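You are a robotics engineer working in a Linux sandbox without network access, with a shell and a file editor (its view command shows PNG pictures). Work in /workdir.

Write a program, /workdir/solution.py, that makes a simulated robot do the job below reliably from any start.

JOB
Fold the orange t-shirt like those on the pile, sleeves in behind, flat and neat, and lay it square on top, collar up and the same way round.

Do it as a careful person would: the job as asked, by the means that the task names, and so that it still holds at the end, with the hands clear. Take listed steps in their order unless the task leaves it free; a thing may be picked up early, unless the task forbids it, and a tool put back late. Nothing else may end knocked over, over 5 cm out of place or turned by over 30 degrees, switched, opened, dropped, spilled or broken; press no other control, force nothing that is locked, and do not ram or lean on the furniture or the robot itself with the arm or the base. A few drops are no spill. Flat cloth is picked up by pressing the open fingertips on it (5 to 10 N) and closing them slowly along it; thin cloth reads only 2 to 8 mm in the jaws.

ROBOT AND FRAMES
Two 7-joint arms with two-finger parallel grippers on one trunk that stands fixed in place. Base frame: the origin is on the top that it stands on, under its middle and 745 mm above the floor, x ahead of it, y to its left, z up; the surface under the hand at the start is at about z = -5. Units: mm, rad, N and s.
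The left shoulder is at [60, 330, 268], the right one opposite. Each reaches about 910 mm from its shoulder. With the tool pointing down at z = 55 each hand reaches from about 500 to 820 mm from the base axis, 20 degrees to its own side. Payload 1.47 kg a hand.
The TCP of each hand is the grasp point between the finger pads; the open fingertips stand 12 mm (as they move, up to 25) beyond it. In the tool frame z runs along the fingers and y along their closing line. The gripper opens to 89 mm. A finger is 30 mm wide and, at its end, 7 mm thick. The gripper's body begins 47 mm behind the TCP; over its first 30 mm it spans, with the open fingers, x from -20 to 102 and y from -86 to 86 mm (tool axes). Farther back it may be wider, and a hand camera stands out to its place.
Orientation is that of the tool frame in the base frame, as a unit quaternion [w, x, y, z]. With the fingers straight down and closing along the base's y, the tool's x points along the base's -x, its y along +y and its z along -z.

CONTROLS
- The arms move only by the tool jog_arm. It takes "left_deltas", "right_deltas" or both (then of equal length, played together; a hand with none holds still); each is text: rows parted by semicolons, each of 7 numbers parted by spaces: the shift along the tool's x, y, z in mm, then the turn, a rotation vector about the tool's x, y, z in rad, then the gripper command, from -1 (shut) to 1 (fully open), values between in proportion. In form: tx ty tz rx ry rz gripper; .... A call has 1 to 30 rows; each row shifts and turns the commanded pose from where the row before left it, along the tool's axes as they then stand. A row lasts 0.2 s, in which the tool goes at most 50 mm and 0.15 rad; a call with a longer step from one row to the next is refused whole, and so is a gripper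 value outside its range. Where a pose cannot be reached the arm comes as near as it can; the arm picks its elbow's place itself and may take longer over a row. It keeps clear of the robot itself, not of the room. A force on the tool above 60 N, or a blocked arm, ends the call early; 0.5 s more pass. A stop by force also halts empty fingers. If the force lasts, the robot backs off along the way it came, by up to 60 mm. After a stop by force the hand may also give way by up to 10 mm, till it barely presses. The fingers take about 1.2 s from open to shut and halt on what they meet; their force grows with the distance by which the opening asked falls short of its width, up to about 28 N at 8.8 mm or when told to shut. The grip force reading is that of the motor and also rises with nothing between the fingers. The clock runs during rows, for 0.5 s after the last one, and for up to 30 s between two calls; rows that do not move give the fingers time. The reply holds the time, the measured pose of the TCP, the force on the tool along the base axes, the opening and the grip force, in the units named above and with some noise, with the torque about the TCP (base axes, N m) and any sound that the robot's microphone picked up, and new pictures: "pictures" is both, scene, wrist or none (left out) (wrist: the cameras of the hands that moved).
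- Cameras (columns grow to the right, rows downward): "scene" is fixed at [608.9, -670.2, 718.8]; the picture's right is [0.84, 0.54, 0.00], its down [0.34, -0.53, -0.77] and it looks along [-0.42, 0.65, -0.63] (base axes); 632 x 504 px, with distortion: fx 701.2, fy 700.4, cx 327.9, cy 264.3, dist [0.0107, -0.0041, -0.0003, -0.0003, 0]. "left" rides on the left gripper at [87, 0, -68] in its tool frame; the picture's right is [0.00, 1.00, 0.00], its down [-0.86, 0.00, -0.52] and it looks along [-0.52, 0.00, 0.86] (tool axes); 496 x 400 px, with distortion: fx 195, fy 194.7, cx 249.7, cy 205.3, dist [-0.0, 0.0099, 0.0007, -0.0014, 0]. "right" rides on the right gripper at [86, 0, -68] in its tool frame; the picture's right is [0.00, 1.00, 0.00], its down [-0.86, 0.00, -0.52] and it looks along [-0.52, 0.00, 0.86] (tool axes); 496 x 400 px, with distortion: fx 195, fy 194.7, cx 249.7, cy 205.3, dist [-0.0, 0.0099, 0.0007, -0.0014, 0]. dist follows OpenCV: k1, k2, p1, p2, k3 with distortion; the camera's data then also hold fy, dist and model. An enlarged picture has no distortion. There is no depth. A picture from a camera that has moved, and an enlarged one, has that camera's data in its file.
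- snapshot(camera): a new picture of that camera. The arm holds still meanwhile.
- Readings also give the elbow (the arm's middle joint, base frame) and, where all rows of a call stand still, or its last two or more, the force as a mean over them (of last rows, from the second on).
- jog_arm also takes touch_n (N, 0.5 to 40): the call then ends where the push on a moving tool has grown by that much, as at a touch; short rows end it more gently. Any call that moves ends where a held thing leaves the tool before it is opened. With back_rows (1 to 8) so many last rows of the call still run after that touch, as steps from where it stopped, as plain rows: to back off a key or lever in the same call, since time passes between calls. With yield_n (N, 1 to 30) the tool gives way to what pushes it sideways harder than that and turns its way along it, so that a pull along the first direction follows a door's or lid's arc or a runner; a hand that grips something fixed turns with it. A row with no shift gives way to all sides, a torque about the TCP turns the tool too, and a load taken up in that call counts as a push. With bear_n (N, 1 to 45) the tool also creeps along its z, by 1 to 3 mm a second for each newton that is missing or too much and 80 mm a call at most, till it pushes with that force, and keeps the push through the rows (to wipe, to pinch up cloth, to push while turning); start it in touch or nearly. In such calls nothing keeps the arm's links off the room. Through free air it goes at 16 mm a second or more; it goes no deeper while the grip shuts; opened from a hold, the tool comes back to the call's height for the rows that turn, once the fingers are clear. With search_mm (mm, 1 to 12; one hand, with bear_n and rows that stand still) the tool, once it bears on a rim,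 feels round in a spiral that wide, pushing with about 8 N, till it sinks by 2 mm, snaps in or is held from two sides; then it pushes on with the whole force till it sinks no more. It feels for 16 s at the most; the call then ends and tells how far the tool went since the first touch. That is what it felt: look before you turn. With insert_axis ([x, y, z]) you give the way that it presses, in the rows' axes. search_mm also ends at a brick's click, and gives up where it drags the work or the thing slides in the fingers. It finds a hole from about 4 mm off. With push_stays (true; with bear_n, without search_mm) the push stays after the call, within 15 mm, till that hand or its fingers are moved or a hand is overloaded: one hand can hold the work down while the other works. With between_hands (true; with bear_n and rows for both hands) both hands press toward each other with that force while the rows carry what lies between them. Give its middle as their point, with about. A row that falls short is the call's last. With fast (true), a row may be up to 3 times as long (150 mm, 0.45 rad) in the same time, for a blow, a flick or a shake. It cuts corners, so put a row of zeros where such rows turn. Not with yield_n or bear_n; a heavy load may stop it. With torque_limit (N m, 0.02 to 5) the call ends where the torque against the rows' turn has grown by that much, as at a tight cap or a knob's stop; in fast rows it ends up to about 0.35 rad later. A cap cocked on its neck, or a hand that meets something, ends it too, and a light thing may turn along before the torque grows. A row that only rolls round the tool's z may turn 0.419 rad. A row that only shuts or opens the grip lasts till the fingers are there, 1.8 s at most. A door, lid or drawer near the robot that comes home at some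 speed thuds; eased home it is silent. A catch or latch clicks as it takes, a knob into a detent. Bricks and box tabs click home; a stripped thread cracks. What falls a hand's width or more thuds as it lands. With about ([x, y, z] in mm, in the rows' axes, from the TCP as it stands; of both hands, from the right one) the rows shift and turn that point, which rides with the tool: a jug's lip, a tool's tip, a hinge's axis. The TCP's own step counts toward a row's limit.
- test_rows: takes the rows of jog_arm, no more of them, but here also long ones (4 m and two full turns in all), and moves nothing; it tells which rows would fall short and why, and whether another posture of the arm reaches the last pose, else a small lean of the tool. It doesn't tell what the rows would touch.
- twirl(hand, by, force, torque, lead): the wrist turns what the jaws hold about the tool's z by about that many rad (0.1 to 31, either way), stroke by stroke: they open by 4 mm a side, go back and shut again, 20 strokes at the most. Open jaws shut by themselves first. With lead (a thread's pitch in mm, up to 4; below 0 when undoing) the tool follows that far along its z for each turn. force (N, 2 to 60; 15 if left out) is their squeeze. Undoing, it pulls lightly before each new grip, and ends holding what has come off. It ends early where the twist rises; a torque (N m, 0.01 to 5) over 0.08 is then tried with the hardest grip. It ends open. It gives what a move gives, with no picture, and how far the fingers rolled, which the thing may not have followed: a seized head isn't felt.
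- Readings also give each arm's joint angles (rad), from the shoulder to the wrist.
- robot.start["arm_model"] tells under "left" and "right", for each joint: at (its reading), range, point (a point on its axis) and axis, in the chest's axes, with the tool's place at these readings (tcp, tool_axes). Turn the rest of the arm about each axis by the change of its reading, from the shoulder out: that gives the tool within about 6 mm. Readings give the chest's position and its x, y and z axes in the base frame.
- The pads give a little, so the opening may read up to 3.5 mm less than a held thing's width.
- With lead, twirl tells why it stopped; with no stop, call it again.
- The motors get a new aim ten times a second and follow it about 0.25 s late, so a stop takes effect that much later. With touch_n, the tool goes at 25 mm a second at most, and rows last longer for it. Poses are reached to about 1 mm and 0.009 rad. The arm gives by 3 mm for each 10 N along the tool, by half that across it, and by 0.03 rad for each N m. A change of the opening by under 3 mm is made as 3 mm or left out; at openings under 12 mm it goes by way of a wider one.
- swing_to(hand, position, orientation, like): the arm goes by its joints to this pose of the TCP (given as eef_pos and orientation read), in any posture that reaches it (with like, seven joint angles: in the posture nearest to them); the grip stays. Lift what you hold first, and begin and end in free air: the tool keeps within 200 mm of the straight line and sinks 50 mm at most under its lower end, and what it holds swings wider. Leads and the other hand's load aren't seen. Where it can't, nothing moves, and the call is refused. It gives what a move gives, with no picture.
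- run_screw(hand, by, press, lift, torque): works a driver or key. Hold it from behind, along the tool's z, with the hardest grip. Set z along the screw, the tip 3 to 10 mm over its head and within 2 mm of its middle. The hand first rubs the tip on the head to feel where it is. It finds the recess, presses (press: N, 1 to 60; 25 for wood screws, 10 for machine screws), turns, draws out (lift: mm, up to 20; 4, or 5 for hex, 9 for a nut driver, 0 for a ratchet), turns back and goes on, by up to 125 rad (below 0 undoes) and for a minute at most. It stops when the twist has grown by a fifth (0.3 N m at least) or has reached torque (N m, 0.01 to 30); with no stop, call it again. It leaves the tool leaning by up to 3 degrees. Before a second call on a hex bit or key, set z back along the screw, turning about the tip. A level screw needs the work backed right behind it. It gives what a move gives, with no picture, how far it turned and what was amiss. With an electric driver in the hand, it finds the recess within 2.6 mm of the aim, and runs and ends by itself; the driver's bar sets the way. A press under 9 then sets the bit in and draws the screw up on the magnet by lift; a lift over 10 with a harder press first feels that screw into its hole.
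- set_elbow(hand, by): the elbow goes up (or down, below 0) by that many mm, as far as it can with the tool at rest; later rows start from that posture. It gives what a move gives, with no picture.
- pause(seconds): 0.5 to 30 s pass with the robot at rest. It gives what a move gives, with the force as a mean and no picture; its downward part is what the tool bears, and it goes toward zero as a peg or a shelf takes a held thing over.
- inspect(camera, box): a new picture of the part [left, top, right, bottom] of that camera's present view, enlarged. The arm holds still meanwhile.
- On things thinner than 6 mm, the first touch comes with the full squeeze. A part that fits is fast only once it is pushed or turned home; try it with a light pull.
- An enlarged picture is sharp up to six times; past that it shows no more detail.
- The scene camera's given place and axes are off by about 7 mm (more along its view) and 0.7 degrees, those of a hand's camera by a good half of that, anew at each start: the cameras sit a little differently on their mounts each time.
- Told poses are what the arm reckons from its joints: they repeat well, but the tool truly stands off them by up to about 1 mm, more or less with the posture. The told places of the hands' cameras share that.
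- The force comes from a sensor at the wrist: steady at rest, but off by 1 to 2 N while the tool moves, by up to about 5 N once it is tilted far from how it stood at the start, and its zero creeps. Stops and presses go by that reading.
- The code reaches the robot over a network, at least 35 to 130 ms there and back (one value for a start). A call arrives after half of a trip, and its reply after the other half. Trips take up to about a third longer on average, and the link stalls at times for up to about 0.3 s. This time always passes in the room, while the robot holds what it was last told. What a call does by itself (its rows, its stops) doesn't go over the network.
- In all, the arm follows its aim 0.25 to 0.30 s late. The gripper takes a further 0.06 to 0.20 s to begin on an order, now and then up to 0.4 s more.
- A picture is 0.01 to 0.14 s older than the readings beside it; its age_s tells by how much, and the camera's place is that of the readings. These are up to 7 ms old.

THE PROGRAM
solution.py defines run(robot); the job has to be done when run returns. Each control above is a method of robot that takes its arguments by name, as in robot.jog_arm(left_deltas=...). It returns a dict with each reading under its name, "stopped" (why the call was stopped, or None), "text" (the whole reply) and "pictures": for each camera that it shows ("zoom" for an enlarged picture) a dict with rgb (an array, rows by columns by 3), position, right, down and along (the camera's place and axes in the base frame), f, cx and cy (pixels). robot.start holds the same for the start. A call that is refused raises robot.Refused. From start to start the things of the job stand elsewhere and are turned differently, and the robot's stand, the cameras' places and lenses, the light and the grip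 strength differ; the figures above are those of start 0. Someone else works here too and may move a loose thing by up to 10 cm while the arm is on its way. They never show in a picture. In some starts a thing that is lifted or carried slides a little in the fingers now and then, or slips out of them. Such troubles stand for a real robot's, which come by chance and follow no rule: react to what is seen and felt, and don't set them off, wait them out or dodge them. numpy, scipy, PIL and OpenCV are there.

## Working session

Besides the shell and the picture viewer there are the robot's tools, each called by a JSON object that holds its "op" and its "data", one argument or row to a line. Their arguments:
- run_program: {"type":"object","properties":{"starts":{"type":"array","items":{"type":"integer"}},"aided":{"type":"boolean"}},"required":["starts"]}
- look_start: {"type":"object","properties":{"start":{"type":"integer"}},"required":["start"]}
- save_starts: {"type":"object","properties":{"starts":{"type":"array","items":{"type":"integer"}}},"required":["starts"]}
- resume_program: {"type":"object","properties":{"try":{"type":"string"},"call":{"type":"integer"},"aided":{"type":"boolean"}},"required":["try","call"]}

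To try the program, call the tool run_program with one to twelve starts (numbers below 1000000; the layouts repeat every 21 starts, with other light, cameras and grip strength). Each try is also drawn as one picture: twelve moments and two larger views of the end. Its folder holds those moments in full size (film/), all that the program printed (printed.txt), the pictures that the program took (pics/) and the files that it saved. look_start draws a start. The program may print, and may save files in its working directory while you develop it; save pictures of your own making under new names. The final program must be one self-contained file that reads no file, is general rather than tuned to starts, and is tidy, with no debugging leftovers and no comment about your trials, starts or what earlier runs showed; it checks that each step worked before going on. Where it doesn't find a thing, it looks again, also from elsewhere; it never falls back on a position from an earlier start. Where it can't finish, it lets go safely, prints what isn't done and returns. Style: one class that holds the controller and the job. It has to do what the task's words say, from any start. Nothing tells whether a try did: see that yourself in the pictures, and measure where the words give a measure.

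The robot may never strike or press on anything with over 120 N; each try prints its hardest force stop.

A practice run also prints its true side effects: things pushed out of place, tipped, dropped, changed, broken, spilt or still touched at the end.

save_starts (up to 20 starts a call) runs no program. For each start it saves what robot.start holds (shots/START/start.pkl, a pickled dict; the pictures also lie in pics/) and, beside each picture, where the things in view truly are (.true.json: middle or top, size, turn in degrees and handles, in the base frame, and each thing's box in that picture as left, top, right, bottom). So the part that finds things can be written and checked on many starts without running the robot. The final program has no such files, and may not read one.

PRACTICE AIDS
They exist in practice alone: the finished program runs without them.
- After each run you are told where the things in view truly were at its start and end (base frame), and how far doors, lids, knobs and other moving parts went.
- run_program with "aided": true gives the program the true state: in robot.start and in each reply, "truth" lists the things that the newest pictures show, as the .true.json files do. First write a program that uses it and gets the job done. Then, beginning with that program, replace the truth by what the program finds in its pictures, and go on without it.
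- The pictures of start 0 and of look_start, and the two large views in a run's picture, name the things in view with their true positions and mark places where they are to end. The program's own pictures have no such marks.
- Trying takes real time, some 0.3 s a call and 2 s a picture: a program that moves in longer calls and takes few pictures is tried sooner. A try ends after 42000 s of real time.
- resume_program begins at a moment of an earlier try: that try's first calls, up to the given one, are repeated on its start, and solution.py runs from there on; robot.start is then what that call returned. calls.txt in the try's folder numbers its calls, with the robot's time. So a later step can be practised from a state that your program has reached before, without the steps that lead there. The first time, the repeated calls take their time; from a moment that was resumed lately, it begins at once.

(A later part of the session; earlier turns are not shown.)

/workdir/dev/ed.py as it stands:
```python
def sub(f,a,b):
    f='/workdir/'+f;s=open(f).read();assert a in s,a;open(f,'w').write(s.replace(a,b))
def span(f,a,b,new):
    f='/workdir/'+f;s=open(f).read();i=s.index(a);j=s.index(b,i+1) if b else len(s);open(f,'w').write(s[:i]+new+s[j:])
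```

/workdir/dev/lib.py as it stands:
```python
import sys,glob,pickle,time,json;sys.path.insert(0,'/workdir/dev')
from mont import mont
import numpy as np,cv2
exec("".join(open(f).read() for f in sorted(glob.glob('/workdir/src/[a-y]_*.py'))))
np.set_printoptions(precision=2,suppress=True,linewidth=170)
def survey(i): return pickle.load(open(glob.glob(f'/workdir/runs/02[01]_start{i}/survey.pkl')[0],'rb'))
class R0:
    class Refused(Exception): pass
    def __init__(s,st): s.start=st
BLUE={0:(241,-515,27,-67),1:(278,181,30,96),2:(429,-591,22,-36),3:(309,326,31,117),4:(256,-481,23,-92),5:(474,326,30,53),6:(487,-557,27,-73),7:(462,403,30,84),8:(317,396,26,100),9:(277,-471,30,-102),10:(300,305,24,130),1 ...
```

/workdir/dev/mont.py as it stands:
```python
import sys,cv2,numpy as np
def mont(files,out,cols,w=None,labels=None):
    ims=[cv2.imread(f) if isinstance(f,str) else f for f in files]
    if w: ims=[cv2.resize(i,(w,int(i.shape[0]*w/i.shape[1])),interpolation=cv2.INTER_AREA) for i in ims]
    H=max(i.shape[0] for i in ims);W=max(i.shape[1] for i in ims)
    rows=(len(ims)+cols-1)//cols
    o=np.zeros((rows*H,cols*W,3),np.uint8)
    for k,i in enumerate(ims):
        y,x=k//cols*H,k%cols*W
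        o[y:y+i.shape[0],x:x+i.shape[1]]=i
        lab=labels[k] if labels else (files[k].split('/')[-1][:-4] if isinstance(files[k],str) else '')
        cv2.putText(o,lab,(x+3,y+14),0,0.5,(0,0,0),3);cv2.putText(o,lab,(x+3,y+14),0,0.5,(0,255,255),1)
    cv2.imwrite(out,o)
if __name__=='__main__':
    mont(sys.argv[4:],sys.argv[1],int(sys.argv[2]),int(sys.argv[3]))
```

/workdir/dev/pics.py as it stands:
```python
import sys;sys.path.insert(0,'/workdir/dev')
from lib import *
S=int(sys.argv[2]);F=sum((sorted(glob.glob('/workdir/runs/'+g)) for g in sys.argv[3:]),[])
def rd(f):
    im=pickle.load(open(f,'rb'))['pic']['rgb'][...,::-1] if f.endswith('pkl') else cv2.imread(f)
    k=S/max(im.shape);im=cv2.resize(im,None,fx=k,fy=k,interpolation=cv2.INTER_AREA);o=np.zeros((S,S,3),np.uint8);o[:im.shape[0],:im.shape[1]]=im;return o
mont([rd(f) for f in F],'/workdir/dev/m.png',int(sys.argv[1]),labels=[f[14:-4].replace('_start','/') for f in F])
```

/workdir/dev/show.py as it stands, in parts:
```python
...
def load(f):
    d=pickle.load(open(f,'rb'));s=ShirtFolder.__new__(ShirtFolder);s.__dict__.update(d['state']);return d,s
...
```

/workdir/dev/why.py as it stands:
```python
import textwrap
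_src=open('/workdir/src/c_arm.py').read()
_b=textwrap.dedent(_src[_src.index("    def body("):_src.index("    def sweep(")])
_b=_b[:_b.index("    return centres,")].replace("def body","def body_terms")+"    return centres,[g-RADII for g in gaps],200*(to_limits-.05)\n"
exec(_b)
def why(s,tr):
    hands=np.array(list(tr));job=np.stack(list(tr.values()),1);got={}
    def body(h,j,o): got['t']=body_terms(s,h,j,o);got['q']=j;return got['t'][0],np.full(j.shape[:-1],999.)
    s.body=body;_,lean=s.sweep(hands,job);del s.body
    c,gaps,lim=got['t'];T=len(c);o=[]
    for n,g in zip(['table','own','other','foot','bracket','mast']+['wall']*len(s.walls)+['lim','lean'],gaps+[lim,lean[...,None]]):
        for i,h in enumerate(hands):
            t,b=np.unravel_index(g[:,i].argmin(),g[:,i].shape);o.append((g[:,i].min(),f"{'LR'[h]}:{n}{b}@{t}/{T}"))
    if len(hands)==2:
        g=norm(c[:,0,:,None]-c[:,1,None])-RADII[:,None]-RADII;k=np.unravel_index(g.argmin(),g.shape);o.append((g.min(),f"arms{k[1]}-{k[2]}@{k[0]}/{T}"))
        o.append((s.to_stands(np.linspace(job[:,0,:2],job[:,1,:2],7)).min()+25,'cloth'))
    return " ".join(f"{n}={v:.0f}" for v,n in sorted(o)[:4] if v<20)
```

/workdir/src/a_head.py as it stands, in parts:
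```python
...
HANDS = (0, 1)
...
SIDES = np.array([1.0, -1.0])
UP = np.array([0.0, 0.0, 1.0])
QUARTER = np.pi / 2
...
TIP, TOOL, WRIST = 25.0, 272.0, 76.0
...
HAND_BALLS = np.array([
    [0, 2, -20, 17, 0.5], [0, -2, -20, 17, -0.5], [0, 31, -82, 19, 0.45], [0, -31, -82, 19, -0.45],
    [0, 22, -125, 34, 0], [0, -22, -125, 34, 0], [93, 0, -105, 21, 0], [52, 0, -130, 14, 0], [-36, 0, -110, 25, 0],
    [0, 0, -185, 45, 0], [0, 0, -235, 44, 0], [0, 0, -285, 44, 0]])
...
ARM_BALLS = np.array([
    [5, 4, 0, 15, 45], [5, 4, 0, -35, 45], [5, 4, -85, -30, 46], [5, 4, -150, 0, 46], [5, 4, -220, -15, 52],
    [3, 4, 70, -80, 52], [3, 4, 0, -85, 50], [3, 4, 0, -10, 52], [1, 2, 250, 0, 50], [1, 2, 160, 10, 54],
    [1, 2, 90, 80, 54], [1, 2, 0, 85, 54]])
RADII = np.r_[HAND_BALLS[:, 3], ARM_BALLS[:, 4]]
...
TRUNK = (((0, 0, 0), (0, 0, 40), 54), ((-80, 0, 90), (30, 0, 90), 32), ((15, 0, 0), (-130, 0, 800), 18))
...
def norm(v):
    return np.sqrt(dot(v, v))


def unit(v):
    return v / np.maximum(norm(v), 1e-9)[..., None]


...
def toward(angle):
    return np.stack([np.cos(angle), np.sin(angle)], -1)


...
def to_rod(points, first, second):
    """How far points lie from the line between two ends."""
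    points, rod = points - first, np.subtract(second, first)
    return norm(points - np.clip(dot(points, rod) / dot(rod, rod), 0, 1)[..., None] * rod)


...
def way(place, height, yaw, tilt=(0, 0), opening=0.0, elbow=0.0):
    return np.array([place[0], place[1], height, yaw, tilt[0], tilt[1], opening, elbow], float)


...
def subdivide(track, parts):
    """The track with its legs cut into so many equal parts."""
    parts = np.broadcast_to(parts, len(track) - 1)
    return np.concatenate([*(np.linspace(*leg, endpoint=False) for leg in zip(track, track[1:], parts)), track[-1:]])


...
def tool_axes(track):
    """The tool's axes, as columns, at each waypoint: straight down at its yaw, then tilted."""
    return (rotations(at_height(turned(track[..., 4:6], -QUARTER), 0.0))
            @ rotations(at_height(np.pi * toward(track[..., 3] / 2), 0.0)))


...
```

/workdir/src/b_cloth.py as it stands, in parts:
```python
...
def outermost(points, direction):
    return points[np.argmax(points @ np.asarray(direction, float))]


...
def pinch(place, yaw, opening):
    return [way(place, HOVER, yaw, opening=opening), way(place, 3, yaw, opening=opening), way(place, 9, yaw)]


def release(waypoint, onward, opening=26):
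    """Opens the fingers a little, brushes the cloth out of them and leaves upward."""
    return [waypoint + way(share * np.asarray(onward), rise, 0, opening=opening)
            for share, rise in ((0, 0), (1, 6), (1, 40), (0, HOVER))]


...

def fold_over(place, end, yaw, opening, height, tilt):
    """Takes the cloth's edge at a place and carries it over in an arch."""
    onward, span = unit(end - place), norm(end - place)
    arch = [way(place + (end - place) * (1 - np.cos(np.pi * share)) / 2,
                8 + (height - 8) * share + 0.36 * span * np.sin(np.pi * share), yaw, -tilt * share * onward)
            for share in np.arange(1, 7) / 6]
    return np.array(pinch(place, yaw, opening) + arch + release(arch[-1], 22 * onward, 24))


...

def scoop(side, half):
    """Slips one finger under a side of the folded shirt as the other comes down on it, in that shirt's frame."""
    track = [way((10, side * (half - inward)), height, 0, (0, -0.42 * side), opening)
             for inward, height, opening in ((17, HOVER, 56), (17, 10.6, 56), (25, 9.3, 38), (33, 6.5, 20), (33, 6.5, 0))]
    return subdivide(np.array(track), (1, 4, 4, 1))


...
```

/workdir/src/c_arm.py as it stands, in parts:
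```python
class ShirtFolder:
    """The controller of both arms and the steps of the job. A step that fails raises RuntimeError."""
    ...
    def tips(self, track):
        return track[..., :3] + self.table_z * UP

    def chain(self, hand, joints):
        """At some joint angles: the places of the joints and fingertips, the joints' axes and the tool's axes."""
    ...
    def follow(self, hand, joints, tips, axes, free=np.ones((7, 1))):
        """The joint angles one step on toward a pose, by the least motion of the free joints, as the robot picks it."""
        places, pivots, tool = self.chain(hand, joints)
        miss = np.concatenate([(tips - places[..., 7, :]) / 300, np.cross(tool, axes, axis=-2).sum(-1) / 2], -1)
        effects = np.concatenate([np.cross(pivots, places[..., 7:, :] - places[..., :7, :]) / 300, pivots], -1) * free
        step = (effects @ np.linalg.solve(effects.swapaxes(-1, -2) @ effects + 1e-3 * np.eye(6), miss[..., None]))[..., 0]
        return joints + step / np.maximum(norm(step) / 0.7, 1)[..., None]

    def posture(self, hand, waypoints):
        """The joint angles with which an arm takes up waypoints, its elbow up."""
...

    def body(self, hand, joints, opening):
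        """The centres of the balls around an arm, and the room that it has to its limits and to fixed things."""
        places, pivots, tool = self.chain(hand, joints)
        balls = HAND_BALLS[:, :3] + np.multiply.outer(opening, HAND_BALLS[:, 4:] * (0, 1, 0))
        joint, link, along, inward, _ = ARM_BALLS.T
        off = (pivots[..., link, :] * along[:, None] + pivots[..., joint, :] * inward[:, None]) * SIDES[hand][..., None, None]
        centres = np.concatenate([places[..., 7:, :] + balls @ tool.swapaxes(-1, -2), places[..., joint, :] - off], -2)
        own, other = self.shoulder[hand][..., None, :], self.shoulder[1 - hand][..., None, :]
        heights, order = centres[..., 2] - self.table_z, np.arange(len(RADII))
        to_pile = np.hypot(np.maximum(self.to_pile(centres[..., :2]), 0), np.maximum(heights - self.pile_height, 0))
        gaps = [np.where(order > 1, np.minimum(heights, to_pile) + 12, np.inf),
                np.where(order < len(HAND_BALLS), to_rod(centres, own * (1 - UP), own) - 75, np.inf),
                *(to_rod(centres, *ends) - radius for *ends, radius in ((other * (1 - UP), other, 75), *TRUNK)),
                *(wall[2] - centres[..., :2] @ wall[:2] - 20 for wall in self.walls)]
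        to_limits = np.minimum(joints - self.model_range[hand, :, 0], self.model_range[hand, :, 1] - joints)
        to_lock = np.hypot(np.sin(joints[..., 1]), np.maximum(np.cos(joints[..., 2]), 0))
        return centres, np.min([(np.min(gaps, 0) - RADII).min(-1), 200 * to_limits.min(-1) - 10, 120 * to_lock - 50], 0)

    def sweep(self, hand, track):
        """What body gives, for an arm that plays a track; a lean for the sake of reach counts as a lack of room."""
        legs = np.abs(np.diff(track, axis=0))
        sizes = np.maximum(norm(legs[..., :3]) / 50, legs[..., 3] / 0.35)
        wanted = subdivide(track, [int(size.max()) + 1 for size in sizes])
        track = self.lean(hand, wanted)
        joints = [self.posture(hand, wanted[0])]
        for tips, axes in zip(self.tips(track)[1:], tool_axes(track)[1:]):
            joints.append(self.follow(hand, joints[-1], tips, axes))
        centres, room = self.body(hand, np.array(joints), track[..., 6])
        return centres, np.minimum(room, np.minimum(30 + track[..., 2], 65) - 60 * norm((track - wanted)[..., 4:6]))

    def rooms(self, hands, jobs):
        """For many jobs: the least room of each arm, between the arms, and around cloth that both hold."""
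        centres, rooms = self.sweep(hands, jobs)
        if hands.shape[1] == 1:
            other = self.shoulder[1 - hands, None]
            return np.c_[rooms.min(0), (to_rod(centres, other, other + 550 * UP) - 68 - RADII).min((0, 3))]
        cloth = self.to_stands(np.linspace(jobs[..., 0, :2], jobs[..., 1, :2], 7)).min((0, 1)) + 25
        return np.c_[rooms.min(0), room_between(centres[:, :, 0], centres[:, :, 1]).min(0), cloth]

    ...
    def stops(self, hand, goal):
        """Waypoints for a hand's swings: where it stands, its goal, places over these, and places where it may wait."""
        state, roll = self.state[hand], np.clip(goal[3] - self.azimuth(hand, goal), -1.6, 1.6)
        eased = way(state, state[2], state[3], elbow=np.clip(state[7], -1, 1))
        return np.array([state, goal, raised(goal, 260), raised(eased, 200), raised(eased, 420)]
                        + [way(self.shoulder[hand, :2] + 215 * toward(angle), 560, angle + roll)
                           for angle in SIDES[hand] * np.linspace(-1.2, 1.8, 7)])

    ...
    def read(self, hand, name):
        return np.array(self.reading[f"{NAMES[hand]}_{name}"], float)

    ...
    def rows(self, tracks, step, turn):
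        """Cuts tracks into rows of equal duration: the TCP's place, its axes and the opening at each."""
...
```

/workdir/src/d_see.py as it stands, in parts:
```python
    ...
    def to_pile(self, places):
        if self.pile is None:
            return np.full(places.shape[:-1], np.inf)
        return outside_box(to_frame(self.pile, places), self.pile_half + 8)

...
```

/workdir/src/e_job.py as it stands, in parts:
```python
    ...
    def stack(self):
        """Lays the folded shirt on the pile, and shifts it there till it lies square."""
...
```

```bash
cd /workdir && cat > dev/probe.py <<'E'
import sys;sys.path.insert(0,'/workdir/dev')
from lib import *
import re,collections
exec(open('/workdir/dev/why.py').read())
A=[];Bd=[]
for f in glob.glob('runs/061_start*/probe.pkl'):
    d=pickle.load(open(f,'rb'));s=ShirtFolder(R0(d['start']))
    for o in d['out']:
        m=re.search(r'\(row (\d+): ([a-z\' ]+); short by ([\d.]+)',o['text'])
        if not m or 'meet' not in m.group(2): continue
        k=int(m.group(1));h=o['h'];q=o['q'][h];rows=o['rows']
        if k<2: continue
        for p,R,_ in rows[:k-1]: q=s.follow(h,q,p+TIP*R[:,2],R)
        p,R,_=rows[k-1];p=p+unit(rows[k-2][0]-p)*float(m.group(3))
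        for _ in range(2): q=s.follow(h,q,p+TIP*R[:,2],R)
        Q=list(o['q']);Q[h]=q
        (A if 'other' in m.group(2) else Bd).append((h,Q))
pickle.dump((A,Bd),open('/tmp/probe.pkl','wb'))
G=collections.defaultdict(list)
for h,Q in A:
    T=[body_terms(s,g,Q[g],0.) for g in HANDS];c=[t[0] for t in T]
    g=norm(c[0][:,None]-c[1])-RADII[:,None]-RADII;k=tuple(sorted(map(int,np.unravel_index(g.argmin(),g.shape))))
    st=T[h][1][2]
    if st.min()<g.min(): G[(int(st.argmin()),99)].append(st.min())
    else: G[k].append(g.min())
for k in sorted(G): print(k,len(G[k]),np.percentile(G[k],[0,50,100]).round())
print(np.percentile(np.concatenate(list(G.values())),[0,10,25,50,75,90,95,100]))
G=collections.defaultdict(list)
for h,Q in Bd:
    g=np.array(body_terms(s,h,Q[h],0.)[1][1:]);k=tuple(map(int,np.unravel_index(g.argmin(),g.shape)));G[k].append(g.min())
for k in sorted(G): print(k,len(G[k]),np.percentile(G[k],[0,50,100]).round())
E
python3 dev/probe.py
```

```text
(0, 6) 1 [-14. -14. -14.]
(0, 11) 7 [-7. -5.  1.]
(0, 12) 1 [-14. -14. -14.]
(0, 15) 1 [18. 18. 18.]
(0, 20) 4 [14. 28. 32.]
(0, 22) 3 [ 0.  4. 19.]
(0, 23) 1 [1. 1. 1.]
(1, 6) 2 [-32. -23. -14.]
(1, 11) 4 [-11.  -5.  -1.]
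(1, 12) 1 [-5. -5. -5.]
(1, 14) 1 [-36. -36. -36.]
(1, 15) 1 [-3. -3. -3.]
(1, 16) 1 [20. 20. 20.]
(1, 20) 2 [37. 39. 42.]
(1, 22) 4 [-7.  7.  9.]
(1, 23) 1 [-1. -1. -1.]
(2, 6) 2 [-15. -14. -13.]
(2, 7) 1 [-16. -16. -16.]
(2, 9) 1 [-2. -2. -2.]
(2, 11) 5 [-4.  9. 15.]
(2, 12) 3 [-26. -11.   7.]
(2, 13) 6 [11. 13. 23.]
(2, 16) 1 [33. 33. 33.]
(2, 22) 3 [10. 12. 17.]
(3, 4) 1 [-4. -4. -4.]
(3, 6) 2 [-28. -22. -17.]
(3, 11) 5 [-4. -1.  4.]
(3, 12) 2 [6. 6. 6.]
(3, 14) 1 [23. 23. 23.]
(3, 19) 1 [45. 45. 45.]
(3, 20) 1 [42. 42. 42.]
(3, 23) 7 [ 1.  7. 11.]
(4, 4) 4 [-25. -16.  -9.]
(4, 6) 4 [-42. -31. -25.]
(4, 9) 3 [-7. -5.  3.]
(4, 10) 4 [-5. -3. -3.]
(4, 11) 4 [-5. -3. -0.]
(4, 12) 4 [-52.  -5.   2.]
(4, 13) 3 [ 1.  8. 13.]
(4, 14) 2 [11. 13. 15.]
(4, 15) 5 [-6.  4. 19.]
(4, 16) 2 [-49. -14.  21.]
(4, 19) 2 [25. 30. 35.]
(4, 22) 4 [-5.  7. 10.]
(4, 23) 1 [-4. -4. -4.]
(5, 5) 1 [-10. -10. -10.]
(5, 6) 3 [-42. -40. -24.]
(5, 8) 1 [-22. -22. -22.]
(5, 9) 2 [-10.  -7.  -4.]
(5, 10) 4 [-4. -1.  4.]
(5, 11) 7 [-10.  -5.  -3.]
(5, 12) 1 [-20. -20. -20.]
(5, 13) 3 [12. 12. 20.]
(5, 15) 1 [-3. -3. -3.]
(5, 19) 1 [45. 45. 45.]
(5, 22) 3 [ 0.  5. 26.]
(5, 23) 6 [-2.  2. 16.]
(5, 99) 2 [-3. -1.  1.]
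(6, 6) 1 [-17. -17. -17.]
(6, 7) 2 [-22. -13.  -3.]
(6, 8) 2 [-27. -23. -18.]
(6, 9) 8 [-35. -11.   6.]
(6, 10) 9 [-9. -3. -0.]
(6, 11) 12 [-14.  -7.   5.]
(6, 12) 10 [-49.  -8.   5.]
(6, 13) 1 [-26. -26. -26.]
(6, 14) 4 [-29. -16. -13.]
(6, 15) 2 [-1. 13. 28.]
(6, 16) 5 [12. 18. 40.]
(6, 17) 2 [ 5. 10. 16.]
(6, 18) 1 [0. 0. 0.]
(6, 19) 13 [10. 32. 40.]
(6, 20) 3 [ 7. 24. 31.]
(6, 21) 1 [27. 27. 27.]
(6, 22) 6 [ 0. 10. 19.]
(6, 23) 15 [-7. -1. 11.]
(6, 99) 12 [-17.  -4.  30.]
(7, 9) 1 [-26. -26. -26.]
(7, 12) 1 [-43. -43. -43.]
(7, 14) 1 [-38. -38. -38.]
(8, 9) 2 [-0. -0.  0.]
(8, 10) 4 [-2. -1.  1.]
(8, 11) 7 [-28.  -7.  -0.]
(8, 12) 1 [-9. -9. -9.]
(8, 13) 8 [ 4. 11. 18.]
(8, 15) 1 [-3. -3. -3.]
(8, 16) 1 [23. 23. 23.]
(8, 17) 2 [-55. -52. -49.]
(8, 19) 1 [26. 26. 26.]
(8, 22) 3 [ 1. 15. 16.]
(8, 23) 6 [-7. -1. 11.]
(8, 99) 4 [-5. -1. 14.]
(9, 11) 2 [-0.  6. 12.]
(9, 12) 15 [-42.  -9.   9.]
(9, 13) 3 [-22.  18.  19.]
(9, 14) 2 [19. 20. 22.]
(9, 15) 3 [-0.  7. 17.]
(9, 19) 3 [25. 36. 41.]
(9, 23) 2 [-8. -2.  4.]
(10, 11) 2 [-6. -4. -2.]
(10, 12) 8 [-55.  -8.  -0.]
(10, 14) 1 [-18. -18. -18.]
(10, 15) 5 [-7. -6. 13.]
(10, 16) 2 [ 9. 18. 27.]
(10, 19) 1 [34. 34. 34.]
(10, 22) 2 [-1.  4.  9.]
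(11, 11) 3 [-11. -10. -10.]
(11, 12) 9 [-38. -31.   3.]
(11, 13) 1 [2. 2. 2.]
(11, 14) 6 [-60. -31. -14.]
(11, 15) 12 [-46.  -6.  15.]
(11, 16) 3 [ 7. 11. 18.]
(11, 17) 8 [-60. -26.  12.]
(11, 21) 3 [-1. 13. 14.]
(11, 23) 1 [-1. -1. -1.]
(12, 13) 5 [-47. -29. -19.]
(12, 14) 4 [-8. -1.  7.]
(12, 15) 1 [-4. -4. -4.]
(12, 16) 4 [ 3.  7. 21.]
(12, 17) 4 [-9.  7. 15.]
(12, 21) 1 [4. 4. 4.]
(12, 22) 2 [-8. -2.  4.]
(12, 23) 1 [-21. -21. -21.]
(13, 14) 3 [-39. -37. -28.]
(13, 17) 1 [-4. -4. -4.]
(14, 14) 1 [14. 14. 14.]
[-59.85 -25.86  -9.7   -1.45   8.9   19.65  30.33  45.38]
(0, 0) 9 [-15.  -9.  48.]
(0, 1) 8 [-16.  -6.  44.]
(0, 2) 8 [-2. -0.  1.]
(0, 3) 9 [-4. -1.  3.]
(0, 8) 2 [-8. -8. -7.]
(1, 4) 1 [-10. -10. -10.]
(1, 6) 1 [-12. -12. -12.]
(3, 1) 2 [-19. -10.  -2.]
(3, 3) 1 [-5. -5. -5.]
(3, 8) 1 [-9. -9. -9.]
(4, 3) 1 [-3. -3. -3.]
(4, 4) 4 [-13.  -2.   2.]
(4, 5) 5 [-13.  -8.   7.]
(4, 6) 13 [-15.   1.  17.]
(4, 7) 1 [-1. -1. -1.]
(4, 8) 3 [-6. -4. -3.]
(4, 11) 1 [-17. -17. -17.]
(4, 18) 1 [94. 94. 94.]
```

```bash
cd /workdir && cat > /tmp/p.py <<'E'
import sys;sys.path.insert(0,'/workdir/dev')
from lib import *
A,Bd=pickle.load(open('/tmp/probe.pkl','rb'))
d=pickle.load(open('runs/061_start0/probe.pkl','rb'));s=ShirtFolder(R0(d['start']))
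Q=np.array([q for h,q in A]);H=np.array([0,1])[None].repeat(len(Q),0)
pl,pv,tool=s.chain(H,Q);c,_=s.body(H,Q,np.zeros(H.shape))
print(norm(np.diff(pl[0,0],axis=0)))
g=norm(c[:,0,:,None]-c[:,1,None])-RADII[:,None]-RADII
for target in (19,20,16,13,14,22):
  print('ball',target)
  for i in range(len(Q)):
    a,b=np.unravel_index(g[i].argmin(),g[i].shape)
    for h,(m,o) in enumerate(((a,b),(b,a))):
        if m==target and o<12 and g[i].min()>12:
            j,l=ARM_BALLS[m-12,:2];v=c[i,1-h,o]-pl[i,h,j];v=v-unit(c[i,1-h,o]-c[i,h,m])*RADII[o]
            ax=-np.array([pv[i,h,l],pv[i,h,j]])*SIDES[h];print('  ',h,o,(v@np.vstack([ax,np.cross(*ax)*SIDES[h]]).T).round(),round(g[i].min()),end=';')
  print()
E
python3 /tmp/p.py
```

```text
[  0.   292.99  52.48 351.16   0.   123.2  174.8 ]
ball 19
   1 6 [18. 76.  0.] 36;   1 9 [-2. 82. -7.] 41;   0 6 [ 26.  66. -35.] 36;   0 6 [ 27.  69. -20.] 34;   0 6 [ 49.  64. -11.] 37;   0 6 [48. 51. 35.] 34;   0 3 [ 4. 86. 15.] 46;   1 9 [21. 60. 24.] 25;   1 10 [-3. 76. -5.] 34;   1 6 [  9.  79. -21.] 40;   1 6 [52. 27.  0.] 12;   0 6 [72. 24. 26.] 31;   0 5 [-12.  74.  47.] 45;   1 4 [ 27.  68. -27.] 35;   0 6 [ -7.  52. -53.] 30;   0 6 [-13.  57. -50.] 32;   0 8 [ 38.  56. -13.] 26;   1 4 [42. 54.  3.] 25;   1 9 [ 25.  74. -12.] 36;
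ball 20
   0 1 [292.  82.   1.] 42;   0 0 [253.  79. -20.] 32;   0 0 [233.  69. -33.] 29;   0 0 [234.  41. -46.] 14;   0 0 [256.  70. -34.] 28;   0 6 [280.  73.  16.] 31;   0 1 [255.  84.  20.] 37;   0 3 [265.  90. -11.] 42;   0 6 [242.  55.  48.] 24;
ball 16
   0 1 [-223.   56.   -9.] 20;   0 6 [-285.   25.  -51.] 40;   1 6 [-238.   51.  -17.] 19;   1 11 [-239.   44.   32.] 18;   0 6 [-196.    3.   56.] 12;   1 6 [-204.   47.   53.] 31;   0 6 [-215.   45.   32.] 16;   0 10 [-256.   53.   15.] 27;   0 2 [-250.   64.   -3.] 33;   1 4 [-202.  -79.  -31.] 21;   1 8 [-228.   54.   29.] 23;
ball 13
   1 4 [ 32. -83.  -4.] 13;   1 9 [ -5. -98.  -1.] 19;   0 9 [ 13. -96.   6.] 18;   0 8 [ 31. -84.  -3.] 13;   0 2 [-27. -95. -12.] 22;   0 2 [-24. -81. -45.] 23;   0 8 [-29. -87. -15.] 16;   1 2 [  5. -92.  -8.] 13;   1 8 [ 37. -85.  -2.] 18;   0 2 [ -6. -91. -17.] 14;   0 5 [-30. -93.  -9.] 20;
ball 14
   0 3 [-64. -94. -15.] 23;   0 9 [-72. -96.   5.] 22;   0 9 [-76. -94. -10.] 19;   0 4 [-66. -87. -13.] 15;
ball 22
   0 6 [152.  91.  23.] 13;   1 10 [111.  82.  69.] 18;   1 2 [122. 133.  34.] 17;   0 6 [124.  92.  64.] 19;   1 8 [72. 92. 65.] 15;   0 5 [155. 111. -36.] 26;   1 2 [127. 131.  20.] 12;   1 8 [117.  98.  62.] 16;   1 0 [ 91. 123.  58.] 19;
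```

```bash
cd /workdir && cat > /tmp/p.py <<'E'
import sys;sys.path.insert(0,'/workdir/dev')
import lib
from lib import *
from scipy.optimize import minimize
A,Bd=pickle.load(open('/tmp/probe.pkl','rb'))
d=pickle.load(open('runs/061_start0/probe.pkl','rb'));s=ShirtFolder(R0(d['start']))
Q=np.array([q for h,q in A]);H=np.array([0,1])[None].repeat(len(Q),0)
pl,pv,tool=s.chain(H,Q);c0,_=s.body(H,Q,np.zeros(H.shape))
j,l=ARM_BALLS[:,:2].T
def gaps(x):
    a,i,r=x.reshape(3,-1);c=c0.copy();R=RADII.copy();R[12:]=r
    c[:,:,12:]=pl[:,:,j]-(pv[:,:,l]*a[:,None]+pv[:,:,j]*i[:,None])*SIDES[:,None,None]
    return (norm(c[:,0,:,None]-c[:,1,None])-R[:,None]-R).min((1,2))
x0=ARM_BALLS[:,2:].T.ravel().astype(float)
def res(x):
    g=gaps(x)+2;return np.r_[np.where(g>0,g/2,np.arcsinh(g/5)),(x-x0)/8]
x=least_squares(res,x0).x
print(np.c_[ARM_BALLS,x.reshape(3,-1).T.round()].astype(int));print(np.percentile(gaps(x),[0,10,25,50,75,90,95,99,100]))
E
python3 /tmp/p.py
```

```text
[[   5    4    0   15   45   -2   30   39]
 [   5    4    0  -35   45    1  -60   42]
 [   5    4  -85  -30   46  -81  -66   36]
 [   5    4 -150    0   46 -172   10   50]
 [   5    4 -220  -15   52 -242  -11   75]
 [   3    4   70  -80   52   59  -98   69]
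 [   3    4    0  -85   50   -7  -97   61]
 [   3    4    0  -10   52    0   25   62]
 [   1    2  250    0   50  258   26   65]
 [   1    2  160   10   54  164   20   61]
 [   1    2   90   80   54   85   77   74]
 [   1    2    0   85   54   -6   43   95]]
[-85.2  -31.92 -17.48  -8.94  -3.64  -0.08   1.2    4.39  14.67]
```

```bash
cd /workdir && cat >> /tmp/p.py <<'E'
x=np.array([[0,15,45],[0,-45,54],[-82,-42,58],[-160,0,50],[-235,-12,72],[70,-82,54],[0,-80,56],[0,22,66],[250,22,66],[160,20,62],[90,80,68],[0,80,62]]).T.ravel()
print(np.percentile(gaps(x),[0,10,25,50,75,90,95,99,100]))
E
python3 /tmp/p.py | tail -1; python3 dev/pics.py 3 520 'runs/045_start148/film/0[0-5]*'; ls runs/045_start148/film | head -3
```

```text
[-75.59 -30.63 -14.77  -6.54  -1.58   3.26   6.92  18.68  65.22]
00_0s.png
01_27s.png
02_74s.pngTraceback (most recent call last):
  File "/workdir/dev/pics.py", line 7, in <module>
    mont([rd(f) for f in F],'/workdir/dev/m.png',int(sys.argv[1]),labels=[f[14:-4].replace('_start','/') for f in F])
    ~~~~^^^^^^^^^^^^^^^^^^^^^^^^^^^^^^^^^^^^^^^^^^^^^^^^^^^^^^^^^^^^^^^^^^^^^^^^^^^^^^^^^^^^^^^^^^^^^^^^^^^^^^^^^^^^^
  File "/workdir/dev/mont.py", line 5, in mont
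    H=max(i.shape[0] for i in ims);W=max(i.shape[1] for i in ims)
ValueError: max() iterable argument is empty
```

```bash
cd /workdir && cat > /tmp/e.py <<'E'
import sys;sys.path.insert(0,'/workdir/dev')
from ed import *
span('src/a_head.py','    [5, 4, 0, 15, 45]','RADII =','''    [5, 4, 0, 15, 45], [5, 4, 0, -45, 54], [5, 4, -82, -42, 58], [5, 4, -160, 0, 50], [5, 4, -235, -12, 72],
    [3, 4, 70, -82, 54], [3, 4, 0, -80, 56], [3, 4, 0, 22, 66], [1, 2, 250, 22, 66], [1, 2, 160, 20, 62],
    [1, 2, 90, 80, 68], [1, 2, 0, 80, 62]])
''')
span('src/c_arm.py','    def body(','    def rooms(','''    def body(self, hand, joints, opening):
        """The centres of the balls around an arm, and the room that it has to fixed things."""
        places, pivots, tool = self.chain(hand, joints)
        balls = HAND_BALLS[:, :3] + np.multiply.outer(opening, HAND_BALLS[:, 4:] * (0, 1, 0))
        joint, link, along, inward, _ = ARM_BALLS.T
        off = (pivots[..., link, :] * along[:, None] + pivots[..., joint, :] * inward[:, None]) * SIDES[hand][..., None, None]
        centres = np.concatenate([places[..., 7:, :] + balls @ tool.swapaxes(-1, -2), places[..., joint, :] - off], -2)
        own, other = self.shoulder[hand][..., None, :], self.shoulder[1 - hand][..., None, :]
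        heights, order = centres[..., 2] - self.table_z + 12, np.arange(len(RADII))
        gaps = [np.where(order > 1, heights, np.inf),
                np.maximum(self.to_pile(centres[..., :2]) + 4, heights - self.pile_height),
                np.where(order < len(HAND_BALLS), to_rod(centres, own * (1 - UP), own) - 75, np.inf),
                *(to_rod(centres, *ends) - radius for *ends, radius in ((other * (1 - UP), other, 75), *TRUNK)),
                *(wall[2] - centres[..., :2] @ wall[:2] - 20 for wall in self.walls)]
        return centres, (np.min(gaps, 0) - RADII).min(-1)

    def sweep(self, hand, track):
        """What body gives, for an arm that plays a track.

        Nearing a joint's limit, a lock of shoulder or wrist, or the end of its reach counts as a lack of room.
        """
        legs = np.abs(np.diff(track, axis=0))
        sizes = np.maximum(norm(legs[..., :3]) / 50, legs[..., 3] / 0.35)
        wanted = subdivide(track, [int(size.max()) + 1 for size in sizes])
        track = self.lean(hand, wanted)
        joints = np.array(list(itertools.accumulate(zip(self.tips(track)[1:], tool_axes(track)[1:]),
                                                    lambda last, pose: self.follow(hand, last, *pose),
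                                                    initial=self.posture(hand, wanted[0]))))
        centres, room = self.body(hand, joints, track[..., 6])
        to_limits = np.minimum(joints - self.model_range[hand, :, 0], self.model_range[hand, :, 1] - joints).min(-1)
        to_lock = np.hypot(np.sin(joints[..., 1]), np.maximum(np.cos(joints[..., 2]), 0))
        lean = norm((track - wanted)[..., 4:6])
        return centres, np.min([room, 200 * to_limits - 16, 120 * to_lock - 50, 100 * joints[..., 5] + 3,
                                30 + track[..., 2] / 7 - 60 * lean - 60 * lean ** 3], axis=0)

''')
sub('src/c_arm.py','''                        + [way(self.shoulder[hand, :2] + 215 * toward(angle), 560, angle + roll)
                           for angle in SIDES[hand] * np.linspace(-1.2, 1.8, 7)])''','''                        + [way(self.shoulder[hand, :2] + reach * toward(angle), 625 - 0.3 * reach, angle + roll)
                           for reach, angles in ((215, np.linspace(-1.2, 1.6, 6)), (400, np.array([0.8, 1.4, 2.0])))
                           for angle in SIDES[hand] * angles])''')
span('src/b_cloth.py','def fold_over(','def scoop(','''def fold_over(place, end, yaw, opening, arch):
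    """Takes the cloth's edge at a place and carries it over an arch: shares of the way, heights and backward tilts."""
    onward = unit(end - place)
    track = [way(place + share * (end - place), height, yaw, -tilt * onward) for share, height, tilt in arch]
    return np.array(pinch(place, yaw, opening) + track + release(track[-1], 22 * onward, 24))


def fold_side(outline, crease):
    """Folds a side in by its hem corner and its sleeve, in the shirt's frame."""
    side, steps, tracks = np.sign(crease), np.arange(1, 7) / 6, []
    for spot in outermost(outline, (-1, side)) + (14, -2 * side), outermost(outline, (0.3, side)) + (-4, -5 * side):
        end = spot * (1, -1) + (0, 2 * crease + 5 * side)
        heights = 8 + 6 * steps + 0.36 * norm(end - spot) * np.sin(np.pi * steps)
        tracks.append(fold_over(spot, end, 0, 30, zip((1 - np.cos(np.pi * steps)) / 2, heights, 0.55 * steps)))
    return np.stack(tracks, 1)


def fold_down(outline):
    """Folds the collar half over the hem half by the shoulders, in the shirt's frame.

    The hands keep low until the sleeves are rolled under, so that these can't swing out.
    """
    chest, tracks = outline[np.abs(outline[:, 0] - 360) < 20, 1], []
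    arch = ((0.02, 35, 0), (0.13, 55, 0.1), (0.29, 60, 0.24), (0.48, 70, 0.4), (0.69, 130, 0.4), (0.9, 95, 0.4), (1, 22, 0.4))
    for side in (1, -1):
        across = side * ((side * chest).max() - 17)
        spot = np.array([outline[np.abs(outline[:, 1] - across) < 3, 0].max() - 12, across])
        splay = way((0, 0), 0, 0, (0, -0.18 * side))
        tracks.append(fold_over(spot, np.array([0, across + 2 * side]), QUARTER, 50, arch) + splay)
    return np.stack(tracks, 1)


''')
sub('dev/why.py','''_b=_b[:_b.index("    return centres,")].replace("def body","def body_terms")+"    return centres,[g-RADII for g in gaps],200*(to_limits-.05)\\n"''','''_b=_b[:_b.index("    return centres,")].replace("def body","def body_terms")+"    return centres,[g-RADII for g in gaps],np.concatenate([200*np.minimum(joints-self.model_range[hand,:,0],self.model_range[hand,:,1]-joints)-16,100*joints[...,5:6]+3],-1)\\n"''')
sub('dev/why.py',"['table','own'","['table','pile','own'")
E
python3 /tmp/e.py; time python3 dev/plan.py 0 1 2 3 4 5 6 7 8 9 ; cp dev/m.png dev/m2.png
```

```text
1 [ 363.5 -358.8    1.7] cost 362 cpu 29 clear -14 8/23 12/27 14/11 -0/76 -2/80 
     3 R:pile1@2/22=-0 L:pile1@2/22=-0 L:lean0@18/22=-0 arms6-8@3/22=8 
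     4 R:lean0@2/47=-2 R:pile1@44/47=17 R:lim3@17/47=18
0 [451.8 162.1   4.4] cost 168 cpu 43 clear 69 18/7 22/12 21/2 11/22 14/90
2 [ 574.7 -205.9    2.6] cost 241 cpu 36 clear 55 18/17 16/21 20/8 5/44 14/74
3 [305.7 174.3   4.6] cost 429 cpu 34 clear -29 2/48 8/31 12/47 -6/58 -0/124 
     0 cloth=2 L:lean0@16/23=7 L:lim3@16/23=7 
     3 L:pile0@17/22=-6 L:lean0@16/22=1 L:lim3@16/22=1 L:other11@3/22=18 
     4 R:lean0@43/46=0 R:other12@43/46=3
5 [420.8 242.3   4.1] cost 454 cpu 21 clear -49 7/24 0/32 2/40 -8/144 14/65 
     1 L:pile1@16/21=0 L:lean0@19/21=3 L:lim7@19/21=3 
     2 L:pile0@17/21=2 L:lean0@2/21=8 L:lim3@2/21=8 R:bracket8@2/21=10 
     3 L:pile1@17/22=-8 R:pile1@17/22=-4 R:lean0@18/22=6 arms8-6@5/22=7
4 [535.7 133.    3.9] cost 126 cpu 45 clear 68 16/9 22/7 28/0 12/23 14/65
6 [ 580.  -182.5    3. ] cost 244 cpu 27 clear 56 13/34 20/5 8/31 9/48 14/39
7 [395.8 173.8   4.4] cost 189 cpu 30 clear -25 23/4 21/20 14/11 7/30 14/43
8 [388.3 154.    4.4] cost 224 cpu 32 clear -29 20/10 17/14 13/15 10/23 12/73
9 [385.7 255.8   4.7] cost 113 cpu 45 clear 83 21/3 18/8 19/4 20/3 14/75
real	3m16.923s
user	5m30.054s
sys	0m27.670s
```

```bash
cd /workdir && time python3 dev/plan.py 10 11 12 13 14 15 16 17 18 19; python3 -c "
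import cv2,numpy as np
cv2.imwrite('dev/m.png',np.vstack([cv2.imread('dev/m2.png'),cv2.imread('dev/m.png')]))"
```

```text
10 [533.3 -34.7   3.2] cost 467 cpu 30 clear 8 -1/33 21/3 9/15 -3/62 2/180 
     0 cloth=-1 
     3 R:lean0@2/22=-3 R:lim3@2/22=-3 L:bracket3@2/22=11 L:lean0@2/22=11 
     4 L:lean0@53/55=2 L:lim3@53/55=2 L:wall18@54/55=5 L:pile1@52/55=19
11 [364.1 166.4   4.5] cost 234 cpu 35 clear -15 17/9 18/16 18/17 3/30 14/57 
     3 R:lean0@2/22=3 R:lim3@2/22=3
12 [ 330.9 -379.2    1.6] cost 574 cpu 27 clear -55 7/44 6/37 10/17 -14/126 -11/129 
     3 L:other11@18/22=-14 L:pile1@3/22=-13 L:lean0@5/22=-12 arms6-8@6/22=12 
     4 R:lean0@2/47=-11 R:lim3@2/47=3 R:pile1@44/47=14
13 [398.6 147.    4.4] cost 175 cpu 34 clear 14 20/7 16/21 16/15 9/20 14/58
14 [362.7 285.4   4.3] cost 490 cpu 27 clear -31 7/17 12/23 -1/84 -4/119 14/68 
     2 L:lean0@2/21=-1 L:lim3@2/21=-1 R:foot0@2/21=3 R:bracket8@2/21=4 
     3 L:pile1@18/22=-4 R:pile1@17/22=-4 arms15-13@12/22=9 R:bracket8@2/22=9
15 [ 146.  -200.6    0.9] cost 452 cpu 25 clear -6 8/46 13/18 15/20 4/53 12/127 
     3 R:lean0@16/22=4 R:lim3@16/22=4 L:other4@19/22=10 L:wall13@3/22=18
16 [423.5 136.3   4.3] cost 229 cpu 46 clear 45 21/3 18/17 18/7 16/13 14/139
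17 [360.1 256.4   4.7] cost 134 cpu 37 clear 60 19/5 22/15 16/9 18/8 14/54
18 [510.  -90.    2.2] cost 188 cpu 27 clear -29 14/11 18/4 19/8 9/23 1/99 
     4 L:other11@42/45=1 L:pile0@42/45=14
19 [ 84.6 -60.8   5.9] cost 442 cpu 28 clear -25 4/41 9/16 1/34 -2/118 10/55 
     0 R:lean0@14/23=4 R:lim3@14/23=4 R:wall19@14/23=5 L:pile1@16/23=10 
     2 R:lean0@2/21=1 R:bracket8@15/21=1 R:lim3@1/21=3 R:own2@0/21=12 
     3 L:bracket4@17/22=-2 L:mast6@19/22=1 arms6-6@14/22=2 R:lean0@9/22=5
real	2m51.676s
user	5m9.728s
sys	0m23.995s
```

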